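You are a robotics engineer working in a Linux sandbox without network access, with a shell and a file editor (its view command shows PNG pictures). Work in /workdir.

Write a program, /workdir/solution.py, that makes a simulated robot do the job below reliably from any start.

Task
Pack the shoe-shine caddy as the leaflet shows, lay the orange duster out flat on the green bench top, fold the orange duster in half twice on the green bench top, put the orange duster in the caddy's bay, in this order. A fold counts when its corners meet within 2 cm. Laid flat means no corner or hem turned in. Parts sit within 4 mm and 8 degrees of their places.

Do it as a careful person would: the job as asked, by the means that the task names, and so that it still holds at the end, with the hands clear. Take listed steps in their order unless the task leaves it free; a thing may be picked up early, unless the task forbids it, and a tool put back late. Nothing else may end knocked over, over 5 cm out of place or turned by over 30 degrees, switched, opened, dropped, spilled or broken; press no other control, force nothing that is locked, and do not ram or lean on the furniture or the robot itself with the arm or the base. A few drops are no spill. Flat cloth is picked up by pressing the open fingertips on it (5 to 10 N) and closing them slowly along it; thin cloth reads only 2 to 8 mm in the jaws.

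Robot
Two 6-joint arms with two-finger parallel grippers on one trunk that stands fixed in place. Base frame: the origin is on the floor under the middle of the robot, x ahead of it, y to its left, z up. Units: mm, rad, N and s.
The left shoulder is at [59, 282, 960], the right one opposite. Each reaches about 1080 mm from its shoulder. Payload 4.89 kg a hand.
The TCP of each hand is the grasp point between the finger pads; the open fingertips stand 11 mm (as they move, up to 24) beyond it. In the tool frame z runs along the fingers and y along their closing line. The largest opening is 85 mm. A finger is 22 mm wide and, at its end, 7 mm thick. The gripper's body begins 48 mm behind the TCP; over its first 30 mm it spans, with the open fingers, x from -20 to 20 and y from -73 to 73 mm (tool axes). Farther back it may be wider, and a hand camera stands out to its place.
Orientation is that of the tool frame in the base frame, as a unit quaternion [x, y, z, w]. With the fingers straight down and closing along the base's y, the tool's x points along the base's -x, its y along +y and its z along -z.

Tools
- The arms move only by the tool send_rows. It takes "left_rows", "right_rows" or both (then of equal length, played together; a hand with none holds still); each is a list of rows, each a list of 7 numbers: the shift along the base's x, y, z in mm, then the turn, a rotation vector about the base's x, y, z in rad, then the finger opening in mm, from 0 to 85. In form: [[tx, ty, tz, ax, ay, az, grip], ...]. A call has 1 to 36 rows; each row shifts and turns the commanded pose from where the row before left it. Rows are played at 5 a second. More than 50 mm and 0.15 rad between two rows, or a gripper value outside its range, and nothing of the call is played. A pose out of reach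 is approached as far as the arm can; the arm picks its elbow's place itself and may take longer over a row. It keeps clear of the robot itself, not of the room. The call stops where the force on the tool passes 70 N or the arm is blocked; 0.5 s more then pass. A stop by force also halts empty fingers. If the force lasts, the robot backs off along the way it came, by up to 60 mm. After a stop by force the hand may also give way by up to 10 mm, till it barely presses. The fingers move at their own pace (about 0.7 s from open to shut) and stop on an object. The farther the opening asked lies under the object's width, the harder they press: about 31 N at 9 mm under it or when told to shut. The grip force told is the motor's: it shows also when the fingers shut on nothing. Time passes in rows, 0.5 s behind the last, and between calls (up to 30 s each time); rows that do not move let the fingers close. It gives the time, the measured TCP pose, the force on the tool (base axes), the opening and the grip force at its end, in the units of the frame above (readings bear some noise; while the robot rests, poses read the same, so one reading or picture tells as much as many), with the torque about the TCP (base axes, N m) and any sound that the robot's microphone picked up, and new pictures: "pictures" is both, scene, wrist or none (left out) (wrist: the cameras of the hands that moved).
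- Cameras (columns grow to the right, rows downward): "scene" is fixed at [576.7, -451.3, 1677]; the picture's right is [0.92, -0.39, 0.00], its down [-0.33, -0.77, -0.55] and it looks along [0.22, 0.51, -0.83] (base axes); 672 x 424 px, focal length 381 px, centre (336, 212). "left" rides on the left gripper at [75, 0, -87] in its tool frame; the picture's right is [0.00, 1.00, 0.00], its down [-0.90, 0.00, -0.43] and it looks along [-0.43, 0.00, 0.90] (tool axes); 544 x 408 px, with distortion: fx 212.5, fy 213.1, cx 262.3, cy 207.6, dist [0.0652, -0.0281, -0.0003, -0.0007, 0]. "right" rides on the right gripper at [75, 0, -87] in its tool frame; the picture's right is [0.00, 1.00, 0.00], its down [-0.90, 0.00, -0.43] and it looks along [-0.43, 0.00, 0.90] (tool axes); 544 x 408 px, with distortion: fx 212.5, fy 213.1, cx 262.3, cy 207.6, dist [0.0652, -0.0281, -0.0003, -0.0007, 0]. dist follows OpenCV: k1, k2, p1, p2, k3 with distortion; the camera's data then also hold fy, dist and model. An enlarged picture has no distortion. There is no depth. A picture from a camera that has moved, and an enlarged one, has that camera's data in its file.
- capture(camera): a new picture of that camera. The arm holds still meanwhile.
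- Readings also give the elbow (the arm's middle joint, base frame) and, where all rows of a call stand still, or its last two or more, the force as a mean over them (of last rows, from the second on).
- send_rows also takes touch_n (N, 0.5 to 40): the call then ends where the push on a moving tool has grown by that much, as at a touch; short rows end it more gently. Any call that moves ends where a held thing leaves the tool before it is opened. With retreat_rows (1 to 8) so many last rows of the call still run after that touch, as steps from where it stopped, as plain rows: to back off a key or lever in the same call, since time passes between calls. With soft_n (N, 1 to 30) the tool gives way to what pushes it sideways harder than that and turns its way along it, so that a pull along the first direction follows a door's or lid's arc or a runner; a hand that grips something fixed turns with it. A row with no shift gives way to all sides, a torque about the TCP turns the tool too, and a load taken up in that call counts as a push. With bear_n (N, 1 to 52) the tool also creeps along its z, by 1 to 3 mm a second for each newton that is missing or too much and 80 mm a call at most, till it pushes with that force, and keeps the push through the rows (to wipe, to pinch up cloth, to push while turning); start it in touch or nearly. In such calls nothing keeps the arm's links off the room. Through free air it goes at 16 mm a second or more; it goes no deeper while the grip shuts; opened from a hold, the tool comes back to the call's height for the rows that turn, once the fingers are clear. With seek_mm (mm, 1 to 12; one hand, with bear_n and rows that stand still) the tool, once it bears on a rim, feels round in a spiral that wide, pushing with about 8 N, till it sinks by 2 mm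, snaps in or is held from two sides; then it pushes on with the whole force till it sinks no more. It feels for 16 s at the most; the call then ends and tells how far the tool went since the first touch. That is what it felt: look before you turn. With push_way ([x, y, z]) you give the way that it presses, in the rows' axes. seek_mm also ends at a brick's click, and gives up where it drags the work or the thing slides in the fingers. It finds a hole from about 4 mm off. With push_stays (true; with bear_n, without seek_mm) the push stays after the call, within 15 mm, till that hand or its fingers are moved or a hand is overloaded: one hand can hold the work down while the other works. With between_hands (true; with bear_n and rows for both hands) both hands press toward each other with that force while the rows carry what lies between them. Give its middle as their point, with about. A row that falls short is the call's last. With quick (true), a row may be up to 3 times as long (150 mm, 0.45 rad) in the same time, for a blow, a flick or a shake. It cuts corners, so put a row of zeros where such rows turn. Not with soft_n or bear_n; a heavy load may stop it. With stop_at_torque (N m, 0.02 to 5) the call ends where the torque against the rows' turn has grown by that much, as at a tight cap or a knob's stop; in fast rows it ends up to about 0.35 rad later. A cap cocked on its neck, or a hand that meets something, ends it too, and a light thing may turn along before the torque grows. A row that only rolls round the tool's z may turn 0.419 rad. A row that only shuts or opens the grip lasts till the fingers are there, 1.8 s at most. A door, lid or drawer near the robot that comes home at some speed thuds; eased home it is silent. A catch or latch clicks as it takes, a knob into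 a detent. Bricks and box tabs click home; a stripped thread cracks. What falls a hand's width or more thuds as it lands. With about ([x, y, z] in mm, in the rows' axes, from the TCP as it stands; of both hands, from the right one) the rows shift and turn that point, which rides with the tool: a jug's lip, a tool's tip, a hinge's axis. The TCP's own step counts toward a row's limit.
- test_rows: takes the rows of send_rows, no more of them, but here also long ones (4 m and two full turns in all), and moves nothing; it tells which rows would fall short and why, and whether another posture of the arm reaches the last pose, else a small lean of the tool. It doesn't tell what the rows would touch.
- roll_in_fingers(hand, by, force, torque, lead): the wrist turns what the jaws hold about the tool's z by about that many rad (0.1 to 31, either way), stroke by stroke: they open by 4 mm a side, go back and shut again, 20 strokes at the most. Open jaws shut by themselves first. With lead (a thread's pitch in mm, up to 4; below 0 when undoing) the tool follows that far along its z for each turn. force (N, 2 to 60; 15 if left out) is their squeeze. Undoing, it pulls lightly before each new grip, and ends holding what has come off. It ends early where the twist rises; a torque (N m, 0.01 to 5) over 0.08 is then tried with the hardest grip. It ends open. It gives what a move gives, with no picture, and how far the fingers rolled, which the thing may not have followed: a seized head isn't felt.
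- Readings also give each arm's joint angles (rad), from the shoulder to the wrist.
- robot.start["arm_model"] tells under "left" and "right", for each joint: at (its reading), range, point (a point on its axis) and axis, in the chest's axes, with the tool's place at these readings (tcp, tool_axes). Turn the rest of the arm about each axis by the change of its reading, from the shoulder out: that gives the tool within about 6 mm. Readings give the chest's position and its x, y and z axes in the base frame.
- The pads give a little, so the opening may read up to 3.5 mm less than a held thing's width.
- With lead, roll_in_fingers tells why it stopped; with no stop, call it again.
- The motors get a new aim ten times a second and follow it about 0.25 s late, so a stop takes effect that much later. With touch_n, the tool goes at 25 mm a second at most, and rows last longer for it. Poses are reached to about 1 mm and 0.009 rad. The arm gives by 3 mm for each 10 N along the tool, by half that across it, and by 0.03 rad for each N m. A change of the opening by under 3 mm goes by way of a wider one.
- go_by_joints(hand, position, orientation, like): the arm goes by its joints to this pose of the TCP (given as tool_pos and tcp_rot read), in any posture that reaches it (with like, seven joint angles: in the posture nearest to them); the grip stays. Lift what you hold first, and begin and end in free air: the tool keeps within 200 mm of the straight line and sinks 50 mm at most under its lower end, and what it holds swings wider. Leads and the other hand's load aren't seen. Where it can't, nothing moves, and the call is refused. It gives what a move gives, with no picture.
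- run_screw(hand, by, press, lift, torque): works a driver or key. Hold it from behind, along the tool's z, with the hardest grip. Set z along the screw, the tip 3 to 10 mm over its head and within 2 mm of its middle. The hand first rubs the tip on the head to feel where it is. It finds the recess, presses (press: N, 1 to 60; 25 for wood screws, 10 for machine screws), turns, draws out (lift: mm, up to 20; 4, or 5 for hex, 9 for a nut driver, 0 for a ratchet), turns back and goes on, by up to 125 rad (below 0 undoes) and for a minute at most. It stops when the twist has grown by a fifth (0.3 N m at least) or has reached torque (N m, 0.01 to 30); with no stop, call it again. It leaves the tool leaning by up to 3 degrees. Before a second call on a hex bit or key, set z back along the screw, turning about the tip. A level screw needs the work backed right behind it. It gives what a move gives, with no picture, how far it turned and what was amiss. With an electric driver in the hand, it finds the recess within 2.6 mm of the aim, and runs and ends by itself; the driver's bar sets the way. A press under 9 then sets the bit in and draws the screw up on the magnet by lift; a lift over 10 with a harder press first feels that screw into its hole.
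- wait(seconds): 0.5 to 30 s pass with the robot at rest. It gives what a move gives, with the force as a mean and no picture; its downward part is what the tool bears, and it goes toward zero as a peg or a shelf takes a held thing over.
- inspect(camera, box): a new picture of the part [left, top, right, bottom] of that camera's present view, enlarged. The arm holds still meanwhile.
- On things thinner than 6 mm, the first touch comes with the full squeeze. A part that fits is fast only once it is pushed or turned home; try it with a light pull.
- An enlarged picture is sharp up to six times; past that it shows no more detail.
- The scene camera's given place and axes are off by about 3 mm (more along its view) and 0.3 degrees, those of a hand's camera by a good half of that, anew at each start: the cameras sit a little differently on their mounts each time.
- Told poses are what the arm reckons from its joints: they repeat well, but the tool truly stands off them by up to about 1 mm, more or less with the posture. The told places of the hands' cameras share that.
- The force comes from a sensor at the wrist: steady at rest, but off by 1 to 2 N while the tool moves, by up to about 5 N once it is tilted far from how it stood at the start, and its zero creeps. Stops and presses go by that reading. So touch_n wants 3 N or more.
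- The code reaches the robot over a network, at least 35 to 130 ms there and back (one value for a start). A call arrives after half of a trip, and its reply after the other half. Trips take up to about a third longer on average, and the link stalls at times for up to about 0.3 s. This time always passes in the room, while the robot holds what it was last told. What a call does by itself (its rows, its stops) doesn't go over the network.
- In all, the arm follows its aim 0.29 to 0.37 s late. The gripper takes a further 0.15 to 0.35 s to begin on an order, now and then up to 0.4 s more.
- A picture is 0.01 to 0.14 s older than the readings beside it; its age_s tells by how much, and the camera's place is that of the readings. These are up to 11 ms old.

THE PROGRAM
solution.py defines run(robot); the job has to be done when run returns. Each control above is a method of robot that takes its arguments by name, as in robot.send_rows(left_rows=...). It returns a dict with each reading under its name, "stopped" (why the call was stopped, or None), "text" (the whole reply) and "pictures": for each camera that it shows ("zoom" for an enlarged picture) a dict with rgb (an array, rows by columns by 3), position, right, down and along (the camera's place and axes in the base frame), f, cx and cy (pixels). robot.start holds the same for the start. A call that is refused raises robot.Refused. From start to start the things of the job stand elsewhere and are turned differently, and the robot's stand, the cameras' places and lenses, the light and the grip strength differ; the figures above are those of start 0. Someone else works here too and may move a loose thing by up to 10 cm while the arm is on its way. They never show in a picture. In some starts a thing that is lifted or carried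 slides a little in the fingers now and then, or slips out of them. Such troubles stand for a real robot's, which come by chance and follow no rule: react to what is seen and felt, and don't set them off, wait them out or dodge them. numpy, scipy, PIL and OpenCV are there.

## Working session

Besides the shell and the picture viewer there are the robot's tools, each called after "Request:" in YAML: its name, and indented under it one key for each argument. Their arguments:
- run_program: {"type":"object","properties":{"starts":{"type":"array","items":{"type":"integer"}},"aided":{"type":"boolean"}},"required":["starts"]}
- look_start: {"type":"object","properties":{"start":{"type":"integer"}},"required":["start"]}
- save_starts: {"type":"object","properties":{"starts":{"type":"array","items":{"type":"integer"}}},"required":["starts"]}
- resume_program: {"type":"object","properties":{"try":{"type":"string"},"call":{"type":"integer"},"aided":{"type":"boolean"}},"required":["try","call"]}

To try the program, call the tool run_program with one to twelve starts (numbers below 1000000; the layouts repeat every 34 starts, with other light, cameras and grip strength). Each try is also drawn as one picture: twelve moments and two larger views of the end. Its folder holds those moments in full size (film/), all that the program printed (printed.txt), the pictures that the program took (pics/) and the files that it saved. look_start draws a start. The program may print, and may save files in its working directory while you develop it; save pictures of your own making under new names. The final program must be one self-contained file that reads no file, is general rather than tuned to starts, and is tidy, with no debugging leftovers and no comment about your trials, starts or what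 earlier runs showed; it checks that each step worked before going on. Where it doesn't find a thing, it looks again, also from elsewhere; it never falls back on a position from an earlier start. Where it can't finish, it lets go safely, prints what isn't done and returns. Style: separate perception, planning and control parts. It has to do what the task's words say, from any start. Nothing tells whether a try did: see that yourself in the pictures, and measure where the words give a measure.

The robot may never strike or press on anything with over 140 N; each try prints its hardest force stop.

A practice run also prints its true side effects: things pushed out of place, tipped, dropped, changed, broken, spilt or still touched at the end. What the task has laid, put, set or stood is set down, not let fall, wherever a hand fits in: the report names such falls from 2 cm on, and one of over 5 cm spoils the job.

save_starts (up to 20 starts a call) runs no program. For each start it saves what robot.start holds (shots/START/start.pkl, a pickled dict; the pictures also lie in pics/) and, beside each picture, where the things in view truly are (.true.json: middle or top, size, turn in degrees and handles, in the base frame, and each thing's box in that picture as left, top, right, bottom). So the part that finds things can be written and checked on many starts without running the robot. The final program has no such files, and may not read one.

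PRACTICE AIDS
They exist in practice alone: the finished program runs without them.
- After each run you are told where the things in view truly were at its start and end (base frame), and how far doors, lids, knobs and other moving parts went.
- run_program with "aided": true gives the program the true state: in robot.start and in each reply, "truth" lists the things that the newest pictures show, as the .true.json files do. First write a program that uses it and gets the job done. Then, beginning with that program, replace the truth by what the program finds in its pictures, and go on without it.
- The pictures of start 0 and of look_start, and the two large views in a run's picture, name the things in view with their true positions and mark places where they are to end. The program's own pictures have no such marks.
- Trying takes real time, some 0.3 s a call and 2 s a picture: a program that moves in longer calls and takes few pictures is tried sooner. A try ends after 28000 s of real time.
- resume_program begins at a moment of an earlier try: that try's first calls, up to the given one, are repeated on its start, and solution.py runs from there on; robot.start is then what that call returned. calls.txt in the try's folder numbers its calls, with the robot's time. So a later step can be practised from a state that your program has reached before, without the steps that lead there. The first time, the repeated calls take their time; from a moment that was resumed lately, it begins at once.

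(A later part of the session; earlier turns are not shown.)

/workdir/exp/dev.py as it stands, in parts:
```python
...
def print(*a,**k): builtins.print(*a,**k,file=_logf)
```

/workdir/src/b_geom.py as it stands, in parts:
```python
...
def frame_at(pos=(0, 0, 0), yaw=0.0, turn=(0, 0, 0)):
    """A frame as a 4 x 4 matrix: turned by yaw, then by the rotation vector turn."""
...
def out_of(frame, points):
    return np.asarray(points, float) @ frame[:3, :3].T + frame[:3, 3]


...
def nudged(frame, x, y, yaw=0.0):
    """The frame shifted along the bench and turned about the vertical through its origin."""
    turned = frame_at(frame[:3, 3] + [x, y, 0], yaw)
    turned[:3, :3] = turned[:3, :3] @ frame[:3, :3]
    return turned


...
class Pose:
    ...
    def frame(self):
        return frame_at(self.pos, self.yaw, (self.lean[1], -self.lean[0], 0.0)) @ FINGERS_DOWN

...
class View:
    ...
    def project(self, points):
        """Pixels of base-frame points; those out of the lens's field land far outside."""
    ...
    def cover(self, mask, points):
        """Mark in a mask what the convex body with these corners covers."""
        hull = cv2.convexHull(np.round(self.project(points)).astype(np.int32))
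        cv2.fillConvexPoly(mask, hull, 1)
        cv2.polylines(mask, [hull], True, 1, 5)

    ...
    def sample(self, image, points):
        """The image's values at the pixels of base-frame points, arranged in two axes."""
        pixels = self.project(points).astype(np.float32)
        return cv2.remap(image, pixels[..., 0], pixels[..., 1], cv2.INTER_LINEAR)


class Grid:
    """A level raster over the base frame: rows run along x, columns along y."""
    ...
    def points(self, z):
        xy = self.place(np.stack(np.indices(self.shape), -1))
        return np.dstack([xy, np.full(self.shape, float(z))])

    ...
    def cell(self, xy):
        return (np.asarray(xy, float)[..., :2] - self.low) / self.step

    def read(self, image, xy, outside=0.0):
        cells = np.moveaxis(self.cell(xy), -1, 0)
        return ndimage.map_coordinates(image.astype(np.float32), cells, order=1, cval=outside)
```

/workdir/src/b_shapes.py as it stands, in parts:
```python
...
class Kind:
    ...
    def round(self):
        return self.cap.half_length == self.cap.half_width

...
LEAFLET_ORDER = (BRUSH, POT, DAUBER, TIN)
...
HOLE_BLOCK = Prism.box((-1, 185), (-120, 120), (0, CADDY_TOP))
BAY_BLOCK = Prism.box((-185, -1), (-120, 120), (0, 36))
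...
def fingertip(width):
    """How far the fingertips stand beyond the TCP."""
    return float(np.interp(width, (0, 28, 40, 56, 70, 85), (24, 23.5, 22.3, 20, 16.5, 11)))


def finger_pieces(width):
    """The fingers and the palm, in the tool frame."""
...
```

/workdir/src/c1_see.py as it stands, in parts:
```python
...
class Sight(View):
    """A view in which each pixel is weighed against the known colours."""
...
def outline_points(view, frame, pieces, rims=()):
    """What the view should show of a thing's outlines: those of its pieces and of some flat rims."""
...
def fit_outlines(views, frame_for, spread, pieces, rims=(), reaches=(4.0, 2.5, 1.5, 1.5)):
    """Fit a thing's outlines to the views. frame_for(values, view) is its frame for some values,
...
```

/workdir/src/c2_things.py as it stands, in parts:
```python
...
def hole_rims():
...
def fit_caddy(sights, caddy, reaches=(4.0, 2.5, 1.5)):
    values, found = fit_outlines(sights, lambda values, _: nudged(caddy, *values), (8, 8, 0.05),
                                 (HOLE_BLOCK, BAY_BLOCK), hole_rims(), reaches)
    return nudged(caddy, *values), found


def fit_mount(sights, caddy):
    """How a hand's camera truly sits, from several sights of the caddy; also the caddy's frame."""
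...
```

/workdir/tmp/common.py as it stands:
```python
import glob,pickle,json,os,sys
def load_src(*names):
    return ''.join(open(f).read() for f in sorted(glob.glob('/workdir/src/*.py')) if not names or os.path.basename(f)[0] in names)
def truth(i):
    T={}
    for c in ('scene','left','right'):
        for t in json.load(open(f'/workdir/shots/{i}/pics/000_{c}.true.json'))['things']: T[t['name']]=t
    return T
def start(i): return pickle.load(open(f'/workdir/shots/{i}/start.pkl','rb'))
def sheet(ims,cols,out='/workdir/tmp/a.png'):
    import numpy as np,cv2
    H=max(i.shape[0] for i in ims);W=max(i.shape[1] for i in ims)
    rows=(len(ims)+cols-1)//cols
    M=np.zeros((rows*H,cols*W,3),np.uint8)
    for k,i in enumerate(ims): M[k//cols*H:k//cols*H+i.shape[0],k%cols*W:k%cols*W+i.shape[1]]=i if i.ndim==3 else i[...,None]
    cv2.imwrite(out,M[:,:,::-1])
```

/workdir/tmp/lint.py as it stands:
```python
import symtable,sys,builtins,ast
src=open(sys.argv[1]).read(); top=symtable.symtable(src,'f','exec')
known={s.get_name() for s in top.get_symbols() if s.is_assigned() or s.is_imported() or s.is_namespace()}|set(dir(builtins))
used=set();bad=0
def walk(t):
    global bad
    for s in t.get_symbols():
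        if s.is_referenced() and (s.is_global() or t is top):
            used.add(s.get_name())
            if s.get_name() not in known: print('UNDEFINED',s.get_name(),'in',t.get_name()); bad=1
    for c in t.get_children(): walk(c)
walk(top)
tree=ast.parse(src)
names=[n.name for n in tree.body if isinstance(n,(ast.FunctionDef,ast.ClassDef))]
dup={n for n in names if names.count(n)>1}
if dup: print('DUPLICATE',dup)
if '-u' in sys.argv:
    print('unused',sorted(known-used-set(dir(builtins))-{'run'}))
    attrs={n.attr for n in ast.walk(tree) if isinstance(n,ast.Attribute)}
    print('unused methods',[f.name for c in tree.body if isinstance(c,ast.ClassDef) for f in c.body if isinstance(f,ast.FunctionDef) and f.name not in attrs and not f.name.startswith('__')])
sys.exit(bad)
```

```bash
cd /workdir/runs; cat 014_start0/dev.txt | cut -c1-220; cd ../tmp; cat > dv.py <<'EOF'
from common import *
import time
exec(load_src('a','b','c','d','e'))
np.set_printoptions(precision=2,suppress=True,linewidth=200)
CAM=np.array([[0,-.9,-.43,75],[1,0,0,0],[0,-.43,.9,-87],[0,0,0,1]])
def load(run): return pickle.load(open(f'/workdir/runs/{run}/log.pkl','rb'))
def sight(p,M=np.eye(4),w=85):
    v=Sight(p,M); tool=Sight(p).frame@np.linalg.inv(CAM)
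    for piece in finger_pieces(w): v.cover(v.hidden,out_of(tool,piece.corners))
    return v
def draw(v,fr,pieces,rims=(),step=2,im=None,col=(255,0,255)):
    if im is None: im=(255*(v.rgb/255.)**0.7).astype(np.uint8)
    pts,_=outline_points(v,fr,pieces,rims)
    for q in v.project(out_of(fr,pts))[::step]: cv2.circle(im,tuple(np.round(q).astype(int)),1,col,-1)
    return im
EOF
cat > p4.py <<'EOF'
exec(open('dv.py').read())
for run,c in (('014_start4',[595,-10]),('014_start0',[845,90])):
    L=load(run); Z=[p for n,cam,p,t in L if cam=='zoom'][:4]; S=[sight(p) for p in Z]; c0=frame_at([*c,740])
    for v in S:
        fr,f=fit_caddy([v],c0,(6,4,2.5,1.5)); 
        val,f2=fit_outlines([v],lambda x,_:frame_at([0,0,x[3]])@nudged(c0,*x[:3]),(8,8,.05,8),(HOLE_BLOCK,BAY_BLOCK),hole_rims(),(6,4,2.5,1.5))
        print(v.origin.round(),v.axes[2],fr[:2,3]-c,round(f,2),val*[1,1,57,1],round(f2,2))
    M,cd,f=fit_mount(S[:3],c0); print(M[:3,3],Rotation.from_matrix(M[:3,:3]).as_rotvec()*57.3,cd[:2,3]-c,f)
    if c[0]==595: sheet([draw(sight(p,M),cd,(HOLE_BLOCK,BAY_BLOCK),hole_rims()) for p in Z[:3]],3)
EOF
python3 p4.py
```

```text
bench err [-5. -9.] caddy err [ 1.9 -0.5] leaflet [(array([1110. ,   95.5]), np.float64(-2.2), np.float64(217.68745795114503))] None
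mount [0.6 0.2 5.8] caddy err [0.6 0.5]
      call 34 send_rows the right forearm leant on something, up to 68 N|stops so far: 1|stopped in row 10 (right hand): the arm was blocked; the commanded pose is now the measured one
black buffing brush: stopped in row 10 (right hand): the arm was blocked; the commanded pose is now the measured one; looking again
      call 35 send_rows the right forearm leant on something, up to 23 N|stops so far: 1
      call 37 send_rows stops so far: 1
      call 39 send_rows stops so far: 1
      call 41 send_rows stops so far: 1
      call 43 send_rows stops so far: 1
      call 45 send_rows stops so far: 1
      call 47 send_rows stops so far: 1
      call 49 send_rows stops so far: 1
      call 51 send_rows stops so far: 1
      call 53 send_rows stops so far: 1
      call 55 send_rows the right forearm leant on something, up to 42 N|stops so far: 2|stopped in row 10 (right hand): the arm was blocked; the commanded pose is now the measured one
black buffing brush: stopped in row 10 (right hand): the arm was blocked; the commanded pose is now the measured one; looking again
      call 56 send_rows the right forearm leant on something, up to 12 N|stops so far: 2
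      call 58 send_rows stops so far: 2
      call 60 send_rows stops so far: 2
      call 62 send_rows stops so far: 2
      call 64 send_rows stops so far: 2
      call 66 send_rows stops so far: 2
      call 68 send_rows stops so far: 2
      call 70 send_rows stops so far: 2
      call 72 send_rows stops so far: 2
      call 74 send_rows stops so far: 2
      call 76 send_rows the right forearm leant on something, up to 49 N|stops so far: 3|stopped in row 10 (right hand): the arm was blocked; the commanded pose is now the measured one
black buffing brush: stopped in row 10 (right hand): the arm was blocked; the commanded pose is now the measured one; looking again
      call 77 send_rows the right forearm leant on something, up to 9 N|stops so far: 3
      call 79 send_rows stops so far: 3
      call 81 send_rows stops so far: 3
      call 83 send_rows stops so far: 3
      call 85 send_rows stops so far: 3
      call 87 send_rows stops so far: 3
      call 89 send_rows stops so far: 3
      call 91 send_rows stops so far: 3
      call 93 send_rows stops so far: 3
      call 95 send_rows stops so far: 3
      call 97 send_rows the right forearm leant on something, up to 97 N|hardest press of base, trunk or arm so far: 96 N|stops so far: 4|stopped in row 10 (right hand): the arm was blocked (forearm on something outside)
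black buffing brush: stopped in row 10 (right hand): the arm was blocked (forearm on something outside); the commanded pose is now the measured one; looking again
      call 98 send_rows the right forearm leant on something, up to 65 N|hardest press of base, trunk or arm so far: 96 N|stops so far: 5|stopped in row 2 (right hand): the arm was blocked; the commanded pose is now the 
black buffing brush: stopped in row 2 (right hand): the arm was blocked; the commanded pose is now the measured one; looking again
      call 99 send_rows the right forearm leant on something, up to 36 N|hardest press of base, trunk or arm so far: 96 N|stops so far: 5
      call 101 send_rows hardest press of base, trunk or arm so far: 96 N|stops so far: 5
      call 103 send_rows hardest press of base, trunk or arm so far: 96 N|stops so far: 5
      call 105 send_rows hardest press of base, trunk or arm so far: 96 N|stops so far: 5
      call 107 send_rows hardest press of base, trunk or arm so far: 96 N|stops so far: 5
      call 109 send_rows hardest press of base, trunk or arm so far: 96 N|stops so far: 5
      call 111 send_rows hardest press of base, trunk or arm so far: 96 N|stops so far: 5
      call 113 send_rows hardest press of base, trunk or arm so far: 96 N|stops so far: 5
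      call 115 send_rows hardest press of base, trunk or arm so far: 96 N|stops so far: 5
      call 117 send_rows hardest press of base, trunk or arm so far: 96 N|stops so far: 5
      call 119 send_rows the right forearm leant on something, up to 49 N|hardest press of base, trunk or arm so far: 96 N|stops so far: 6|stopped in row 10 (right hand): the arm was blocked; the commanded pose is now th
black buffing brush: stopped in row 10 (right hand): the arm was blocked; the commanded pose is now the measured one; looking again
      call 120 send_rows the right forearm leant on something, up to 10 N|hardest press of base, trunk or arm so far: 96 N|stops so far: 6
      call 122 send_rows hardest press of base, trunk or arm so far: 96 N|stops so far: 6
      call 124 send_rows hardest press of base, trunk or arm so far: 96 N|stops so far: 6
      call 126 send_rows hardest press of base, trunk or arm so far: 96 N|stops so far: 6
      call 128 send_rows hardest press of base, trunk or arm so far: 96 N|stops so far: 6
      call 130 send_rows hardest press of base, trunk or arm so far: 96 N|stops so far: 6
      call 132 send_rows hardest press of base, trunk or arm so far: 96 N|stops so far: 6
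      call 134 send_rows hardest press of base, trunk or arm so far: 96 N|stops so far: 6
      call 136 send_rows hardest press of base, trunk or arm so far: 96 N|stops so far: 6
      call 138 send_rows hardest press of base, trunk or arm so far: 96 N|stops so far: 6
      call 140 send_rows the right forearm leant on something, up to 68 N|hardest press of base, trunk or arm so far: 96 N|stops so far: 7|stopped in row 10 (right hand): the arm was blocked; the commanded pose is now th
black buffing brush: stopped in row 10 (right hand): the arm was blocked; the commanded pose is now the measured one; looking again
GAVE UP the black buffing brush is not in its place
real 190.85131692886353
[ 651.    3. 1000.] [ 0.12 -0.42 -0.9 ] [-2.86 -2.93] 0.91 [-3.17 -2.86  0.11  1.39] 0.94
[ 635.  -25. 1140.] [ 0.35  0.25 -0.9 ] [0.22 0.15] 0.94 [0.01 0.09 0.01 1.34] 0.95
[ 661.  -25. 1000.] [-0.18  0.39 -0.9 ] [-2.16  1.87] 0.91 [-2.37  1.79 -0.    1.09] 0.92
[ 674.  -22. 1069.] [ 0.36  0.23 -0.9 ] [ 0.1  -0.27] 0.9 [-0.01 -0.26  0.04  1.61] 0.94
[ 1.36 -1.42  0.57] [ 0.21 -0.05 -0.02] [-2.58 -0.56] 0.941031941031941
[851.  73. 994.] [ 0.29 -0.31 -0.91] [0.57 1.88] 0.52 [-1.88  1.57 -0.12  4.87] 0.98
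[ 768.    7. 1106.] [ 0.62  0.36 -0.7 ] [ 0.71 -1.34] 0.65 [-1.77 -2.5  -0.14  4.53] 0.97
[849.  36. 988.] [ 0.06  0.54 -0.84] [ 3.78 -0.31] 0.5 [ 1.01 -1.96 -0.09  5.25] 0.95
[ 814.   14. 1034.] [ 0.66  0.38 -0.65] [-0.08 -1.11] 0.54 [-2.25 -2.24 -0.15  4.3 ] 0.96
[0.57 0.19 5.78] [0.14 0.07 0.1 ] [0.64 0.47] 0.9753280839895013
```

View /workdir/tmp/a.png

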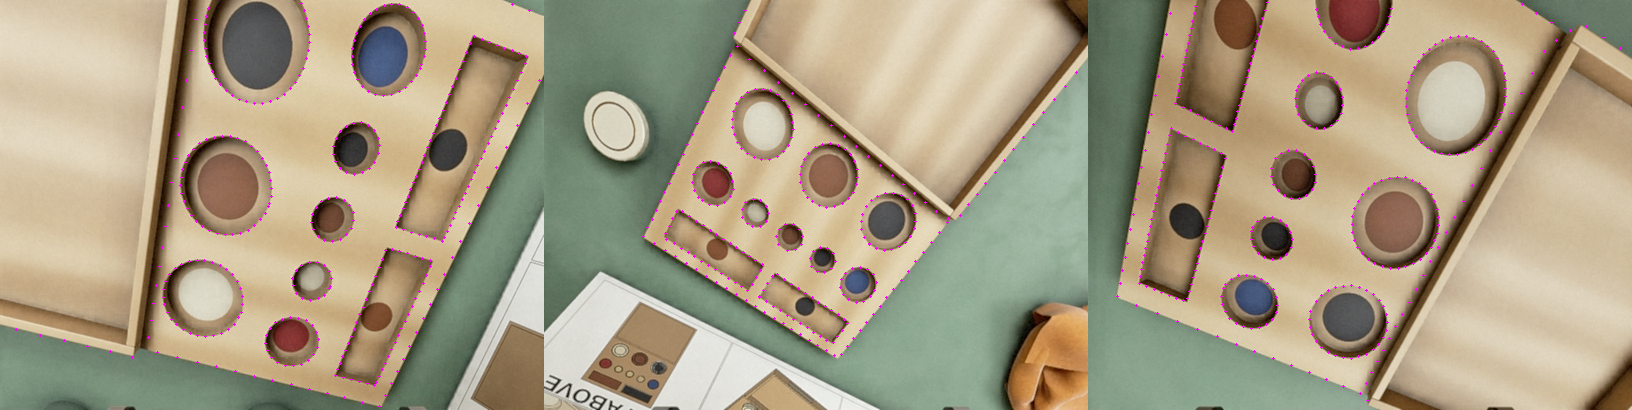

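```bash
cd /workdir/tmp; cat > p5.py <<'EOF'
exec(open('dv.py').read())
for run,c in (('014_start4',[595,-10]),('011_start4',[595,-10]),('014_start0',[845,90])):
    L=load(run); Z=[p for n,cam,p,t in L if cam=='zoom'][:4 if run[:3]=='014' else 7]; S=[sight(p) for p in Z]; c0=frame_at([*c,740])
    print(run,Z[0]['along'].tolist(),Z[0]['position'].tolist(),Z[0]['f'],Z[0].get('age_s'))
    for v in S:
        ff=lambda x,_:np.linalg.inv(frame_at(v.origin+x[:3],turn=x[3:])@frame_at(-v.origin))@c0
        val,f2=fit_outlines([v],ff,(8,8,8,.03,.03,.03),(HOLE_BLOCK,BAY_BLOCK),hole_rims(),(6,4,2.5,1.5,1.5))
        print(v.origin.round(),v.axes[2],'world',val[:3],val[3:]*57.3,'cam',v.axes@val[:3],v.axes@val[3:]*57.3,round(f2,2))
EOF
python3 p5.py; sed -n 28,36p ../runs/014_start0/calls.txt | cut -c1-200; ls ../runs/014_start0/film
```

```text
014_start4 [0.1151, -0.4154, -0.9023] [651.4, 3.1, 999.9] 365.7 0.1
[ 651.    3. 1000.] [ 0.12 -0.42 -0.9 ] world [ 4.01  2.07 -1.18] [ 0.15  0.19 -0.09] cam [ 4.42 -1.33  0.66] [ 0.2  -0.16  0.02] 0.95
[ 635.  -25. 1140.] [ 0.35  0.25 -0.9 ] world [ 4.04 -0.36 -0.97] [0.03 0.6  0.01] cam [-2.6   2.4   2.21] [0.48 0.34 0.15] 0.99
[ 661.  -25. 1000.] [-0.18  0.39 -0.9 ] world [ 1.66 -1.79 -1.16] [-0.   -0.16  0.  ] cam [-0.76 -2.59  0.06] [ 0.07 -0.13 -0.06] 0.92
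[ 674.  -22. 1069.] [ 0.36  0.23 -0.9 ] world [ 0.72  0.29 -1.48] [-0.01  0.13 -0.04] cam [-0.14  0.05  1.67] [0.12 0.03 0.07] 0.95
011_start4 [0.43, -0.0001, -0.9028] [668.4, -10.8, 1148.0] 365.7 0.089
[ 668.  -11. 1148.] [ 0.43 -0.   -0.9 ] world [ 3.88  0.4  -1.36] [ 0.08  0.6  -0.03] cam [0.4  2.92 2.89] [0.6  0.06 0.06] 0.99
[ 669.  -12. 1018.] [ 0.43 -0.   -0.9 ] world [ 0.49  1.69 -1.64] [-0.03  0.03 -0.03] cam [ 1.69 -0.26  1.69] [ 0.03 -0.04  0.01] 0.94
[618. -10. 988.] [ 0.44 -0.   -0.9 ] world [ 0.65  1.69 -1.17] [-0.03  0.12 -0.05] cam [1.7  0.06 1.33] [ 0.12 -0.05  0.03] 0.98
[699. -11. 988.] [ 0.43 -0.   -0.9 ] world [ 1.08  1.71 -0.84] [-0.    0.2  -0.03] cam [1.71 0.62 1.22] [ 0.2  -0.01  0.02] 0.95
[ 669. -130. 1018.] [ 0.43  0.   -0.9 ] world [-0.23  1.   -1.99] [ 0.15 -0.11 -0.03] cam [ 1.   -1.07  1.7 ] [-0.11  0.12  0.09] 0.94
[ 669.  109. 1017.] [ 0.43  0.   -0.9 ] world [-0.26  1.46 -1.32] [-0.12 -0.16  0.02] cam [ 1.46 -0.81  1.08] [-0.16 -0.1  -0.07] 0.94
[ 520.  -11. 1088.] [ 0.43  0.   -0.9 ] world [ 2.69  2.23 -0.19] [-0.09  0.46 -0.03] cam [2.23 2.34 1.34] [ 0.46 -0.1  -0.01] 0.99
014_start0 [0.2862, -0.3075, -0.9075] [851.3, 73.2, 994.3] 365.7 0.019
[851.  73. 994.] [ 0.29 -0.31 -0.91] world [ 1.75 -2.3  -5.04] [ 0.16 -0.05  0.15] cam [0.04 0.57 5.78] [ 0.18  0.11 -0.08] 0.97
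[ 768.    7. 1106.] [ 0.62  0.36 -0.7 ] world [ 4.82  1.92 -2.91] [0.02 0.48 0.2 ] cam [-0.8   1.47  5.7 ] [0.4  0.33 0.05] 0.99
[849.  36. 988.] [ 0.06  0.54 -0.84] world [-1.19  2.11 -5.33] [-0.03 -0.06  0.09] cam [ 1.87 -0.31  5.54] [ 0.02  0.01 -0.11] 0.95
[ 814.   14. 1034.] [ 0.66  0.38 -0.65] world [ 3.6   2.11 -3.63] [-0.01  0.25  0.17] cam [ 0.02 -0.04  5.53] [ 0.22  0.21 -0.02] 0.97
28 47.0 s send_rows
29 47.1 s inspect
30 48.7 s send_rows
31 48.8 s inspect
32 50.9 s send_rows
33 51.0 s inspect
34 53.4 s send_rows
35 56.5 s send_rows
36 56.5 s inspect
00_0s.png
01_13s.png
02_32s.png
03_51s.png
04_63s.png
05_84s.png
06_96s.png
07_114s.png
08_129s.png
09_145s.png
10_170s.png
11_184s.png
```

View /workdir/runs/014_start0/film.png

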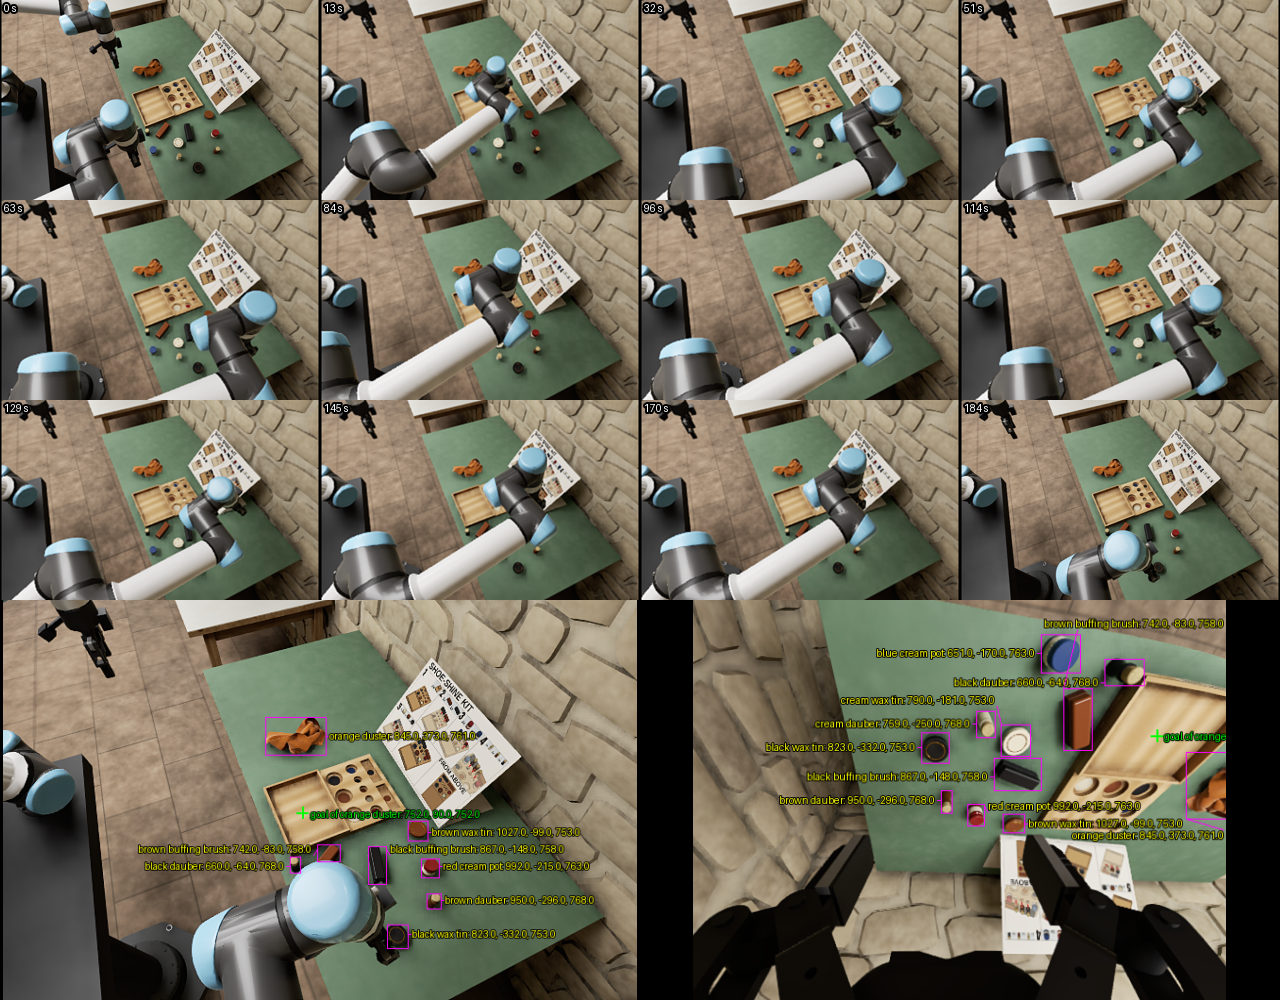

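```bash
cd /workdir/tmp; cat > p6.py <<'EOF'
exec(open('dv.py').read())
ims=[]
for run,k,by in (('013_start4',2,100),('013_start0',2,200)):
    v=sight(load(run)[k][2]); g=Grid([-300,-1100],[900,-200],2.2); im=v.sample(v.rgb,g.points(0))
    for y in (by-695,by-795): cv2.line(im,(int(g.cell([0,y])[1]),0),(int(g.cell([0,y])[1]),600),(255,0,0),1)
    ims.append(im[:408])
L={n:p for n,c,p,t in load('014_start4')}
for n,name,T,hold,M,w,t in pickle.load(open('../runs/014_start4/extra.pkl','rb')):
    v=sight(L[n],M,w); kind=[k for k in LEAFLET_ORDER if k.name in name][0]
    im=draw(v,T@hold,kind.pieces)
    for vv,col in ((v,(255,255,0)),(Sight(L[n]),(0,255,255))):
        for s in (-1,1):
            q=vv.project(out_of(T,[[11,s*w/2,fingertip(w)-37],[11,s*w/2,fingertip(w)],[11,s*(w/2+7),fingertip(w)],[11,s*(w/2+7),fingertip(w)-37]])); cv2.polylines(im,[np.round(q).astype(np.int32)],True,col,1)
    ims.append(im)
sheet(ims,3)
EOF
python3 p6.py
```

```text
(no output)
```

View /workdir/tmp/a.png

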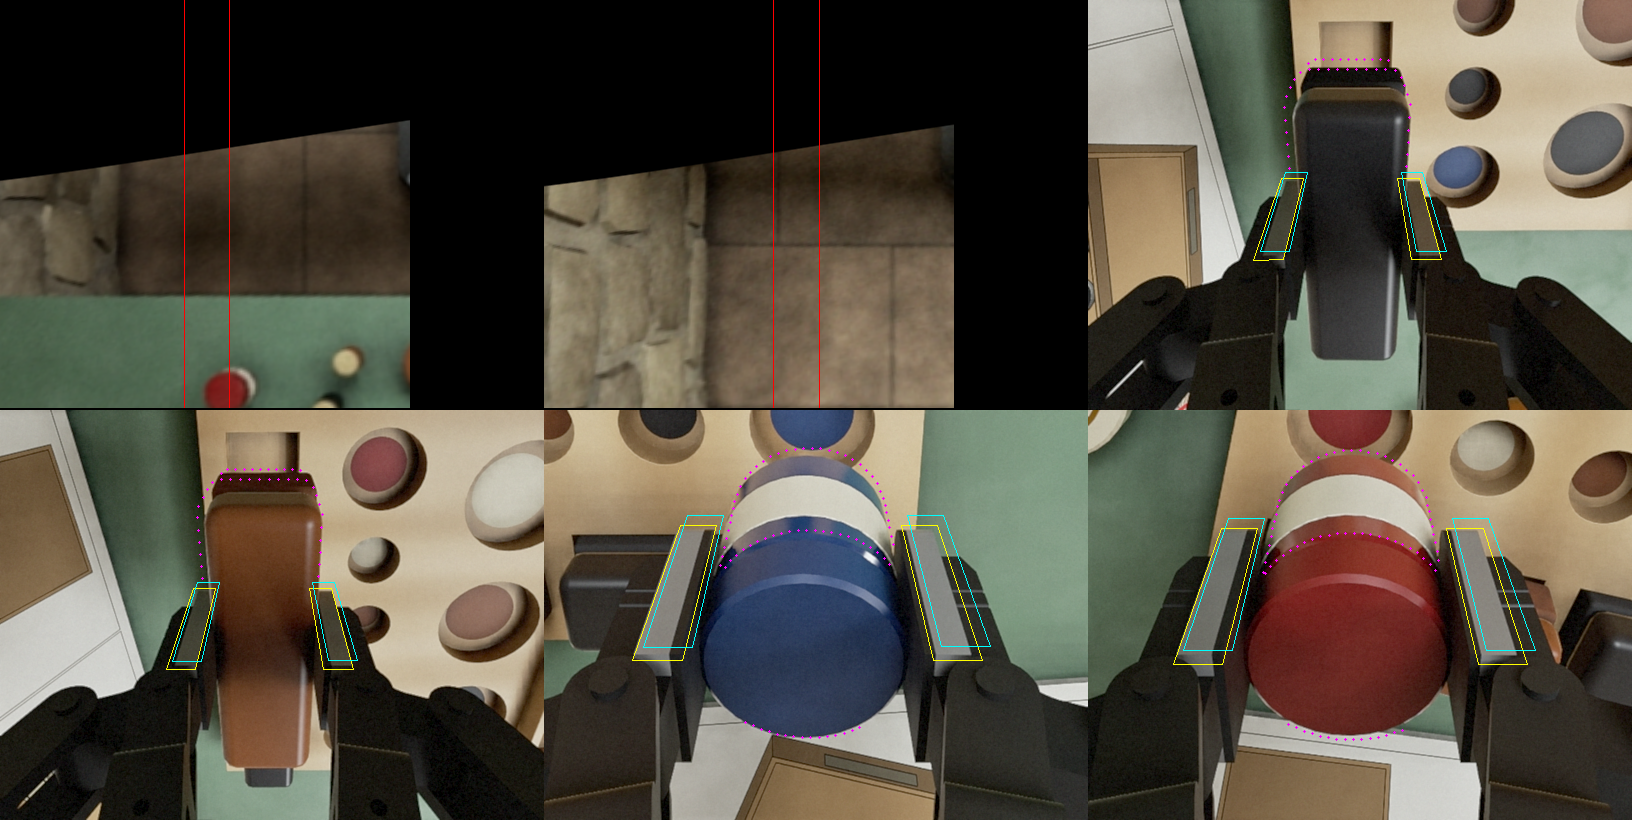

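```bash
cd /workdir && ls -la . src exp tmp runs | head -150 && wc -l src/*.py exp/*.py && cat mk.sh
```

```text
.:
total 120
drwxr-xr-x 10 agent agent  4096 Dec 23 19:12 .
drwxr-xr-x 22 root  root   4096 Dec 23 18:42 ..
drwxr-xr-x  2 agent agent  4096 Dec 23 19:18 __pycache__
drwxr-xr-x  2 agent agent  4096 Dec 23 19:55 exp
-rwxr-xr-x  1 agent agent   177 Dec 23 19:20 mk.sh
drwxr-xr-x  2 agent agent  4096 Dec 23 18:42 pics
drwxr-xr-x 34 agent agent  4096 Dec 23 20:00 runs
drwxr-xr-x 42 agent agent  4096 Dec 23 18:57 shots
-rw-r--r--  1 agent agent 74031 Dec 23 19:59 solution.py
drwxr-xr-x  2 agent agent  4096 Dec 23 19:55 src
drwxr-xr-x  3 agent agent  4096 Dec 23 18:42 start0
drwxr-xr-x  2 agent agent  4096 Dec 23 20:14 tmp

exp:
total 52
drwxr-xr-x  2 agent agent 4096 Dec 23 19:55 .
drwxr-xr-x 10 agent agent 4096 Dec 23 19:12 ..
-rw-r--r--  1 agent agent 1566 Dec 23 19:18 cl.py
-rw-r--r--  1 agent agent 4085 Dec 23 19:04 core0.py
-rw-r--r--  1 agent agent 1867 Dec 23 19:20 dev.py
-rw-r--r--  1 agent agent  812 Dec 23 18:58 e1.py
-rw-r--r--  1 agent agent  879 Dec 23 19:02 e2.py
-rw-r--r--  1 agent agent 1259 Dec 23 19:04 e3.py
-rw-r--r--  1 agent agent 1663 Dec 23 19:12 e4.py
-rw-r--r--  1 agent agent 2409 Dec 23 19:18 e5.py
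-rw-r--r--  1 agent agent  884 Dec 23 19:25 e6.py
-rw-r--r--  1 agent agent 1715 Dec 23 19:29 e7.py
-rw-r--r--  1 agent agent 2207 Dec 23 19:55 pk.py

runs:
total 136
drwxr-xr-x 34 agent agent 4096 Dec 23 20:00 .
drwxr-xr-x 10 agent agent 4096 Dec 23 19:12 ..
drwxr-xr-x  4 agent agent 4096 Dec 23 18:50 002_start1
drwxr-xr-x  4 agent agent 4096 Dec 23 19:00 004_start4
drwxr-xr-x  4 agent agent 4096 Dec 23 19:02 005_start4
drwxr-xr-x  4 agent agent 4096 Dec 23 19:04 006_start4
drwxr-xr-x  4 agent agent 4096 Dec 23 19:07 007_start4
drwxr-xr-x  4 agent agent 4096 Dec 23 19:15 008_start10
drwxr-xr-x  4 agent agent 4096 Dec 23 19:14 008_start14
drwxr-xr-x  4 agent agent 4096 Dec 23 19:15 008_start5
drwxr-xr-x  4 agent agent 4096 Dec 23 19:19 009_start10
drwxr-xr-x  4 agent agent 4096 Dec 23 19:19 009_start112
drwxr-xr-x  4 agent agent 4096 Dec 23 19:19 009_start146
drwxr-xr-x  4 agent agent 4096 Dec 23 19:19 009_start180
drwxr-xr-x  4 agent agent 4096 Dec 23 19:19 009_start214
drwxr-xr-x  4 agent agent 4096 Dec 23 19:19 009_start248
drwxr-xr-x  4 agent agent 4096 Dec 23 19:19 009_start44
drwxr-xr-x  4 agent agent 4096 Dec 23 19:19 009_start78
drwxr-xr-x  4 agent agent 4096 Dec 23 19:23 010_start10
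drwxr-xr-x  4 agent agent 4096 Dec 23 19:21 010_start112
drwxr-xr-x  4 agent agent 4096 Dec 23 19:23 010_start146
drwxr-xr-x  4 agent agent 4096 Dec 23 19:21 010_start180
drwxr-xr-x  4 agent agent 4096 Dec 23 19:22 010_start214
drwxr-xr-x  4 agent agent 4096 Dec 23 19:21 010_start248
drwxr-xr-x  4 agent agent 4096 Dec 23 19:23 010_start44
drwxr-xr-x  4 agent agent 4096 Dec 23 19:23 010_start78
drwxr-xr-x  4 agent agent 4096 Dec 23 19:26 011_start4
drwxr-xr-x  4 agent agent 4096 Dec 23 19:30 012_start4
drwxr-xr-x  4 agent agent 4096 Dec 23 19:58 013_start0
drwxr-xr-x  4 agent agent 4096 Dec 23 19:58 013_start1
drwxr-xr-x  4 agent agent 4096 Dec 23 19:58 013_start11
drwxr-xr-x  4 agent agent 4096 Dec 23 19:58 013_start4
drwxr-xr-x  4 agent agent 4096 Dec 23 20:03 014_start0
drwxr-xr-x  4 agent agent 4096 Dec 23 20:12 014_start4

src:
total 96
drwxr-xr-x  2 agent agent  4096 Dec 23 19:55 .
drwxr-xr-x 10 agent agent  4096 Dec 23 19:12 ..
-rw-r--r--  1 agent agent   566 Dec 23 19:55 a_head.py
-rw-r--r--  1 agent agent  8533 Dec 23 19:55 b_geom.py
-rw-r--r--  1 agent agent  3862 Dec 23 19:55 b_shapes.py
-rw-r--r--  1 agent agent  6882 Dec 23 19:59 c1_see.py
-rw-r--r--  1 agent agent 10098 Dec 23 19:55 c2_things.py
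-rw-r--r--  1 agent agent  3305 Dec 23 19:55 c3_cloth.py
-rw-r--r--  1 agent agent  3652 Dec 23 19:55 d_arm.py
-rw-r--r--  1 agent agent 14321 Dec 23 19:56 e_plan.py
-rw-r--r--  1 agent agent  4407 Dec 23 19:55 g_control.py
-rw-r--r--  1 agent agent  6187 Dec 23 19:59 h_work.py
-rw-r--r--  1 agent agent  6578 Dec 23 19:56 i_pack.py

tmp:
total 10816
drwxr-xr-x  2 agent agent    4096 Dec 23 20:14 .
drwxr-xr-x 10 agent agent    4096 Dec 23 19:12 ..
-rw-r--r--  1 agent agent 1650967 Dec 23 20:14 a.png
-rw-r--r--  1 agent agent    1764 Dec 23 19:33 c1.py
-rw-r--r--  1 agent agent     815 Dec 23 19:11 common.py
-rw-r--r--  1 agent agent     741 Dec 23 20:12 dv.py
-rwxr-xr-x  1 agent agent     228 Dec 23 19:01 last.sh
-rw-r--r--  1 agent agent    1088 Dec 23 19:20 lint.py
-rw-r--r--  1 agent agent 2735697 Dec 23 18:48 m0.png
-rw-r--r--  1 agent agent     705 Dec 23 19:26 m1.py
-rw-r--r--  1 agent agent 2818049 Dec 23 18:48 m12.png
-rw-r--r--  1 agent agent  995419 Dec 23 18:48 m18.png
-rw-r--r--  1 agent agent    1848 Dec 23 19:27 m2.py
-rw-r--r--  1 agent agent     555 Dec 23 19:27 m3.py
-rw-r--r--  1 agent agent     597 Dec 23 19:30 m4.py
-rw-r--r--  1 agent agent 2754009 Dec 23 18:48 m6.png
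-rw-r--r--  1 agent agent     626 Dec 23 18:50 mont.py
-rw-r--r--  1 agent agent    1874 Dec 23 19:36 p1.py
-rw-r--r--  1 agent agent    1852 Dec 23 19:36 p2.py
-rw-r--r--  1 agent agent    1383 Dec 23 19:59 p3.py
-rw-r--r--  1 agent agent     706 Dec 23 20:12 p4.py
-rw-r--r--  1 agent agent     688 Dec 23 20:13 p5.py
-rw-r--r--  1 agent agent     891 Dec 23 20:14 p6.py
-rw-r--r--  1 agent agent    1760 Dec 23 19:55 pl1.py
-rw-r--r--  1 agent agent     887 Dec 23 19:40 pl2.py
-rw-r--r--  1 agent agent     615 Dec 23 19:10 t_ik.py
-rw-r--r--  1 agent agent     968 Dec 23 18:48 tab.py
-rw-r--r--  1 agent agent     541 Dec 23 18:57 tab2.py
-rw-r--r--  1 agent agent     829 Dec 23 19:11 v1.py
-rw-r--r--  1 agent agent     869 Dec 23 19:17 v2.py
-rw-r--r--  1 agent agent    1066 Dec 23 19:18 vz.py
   18 src/a_head.py
  234 src/b_geom.py
   91 src/b_shapes.py
  135 src/c1_see.py
  224 src/c2_things.py
   78 src/c3_cloth.py
   74 src/d_arm.py
  309 src/e_plan.py
   95 src/g_control.py
  126 src/h_work.py
  148 src/i_pack.py
   29 exp/cl.py
   67 exp/core0.py
   32 exp/dev.py
   10 exp/e1.py
   13 exp/e2.py
   17 exp/e3.py
   25 exp/e4.py
   44 exp/e5.py
   13 exp/e6.py
   25 exp/e7.py
   27 exp/pk.py
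 1834 total
#!/bin/bash
# mk.sh exp/file... : build an experiment as solution.py
cd /workdir; cat src/[a-y]*.py exp/dev.py "$@" > solution.py; python3 tmp/lint.py solution.py && echo built
```

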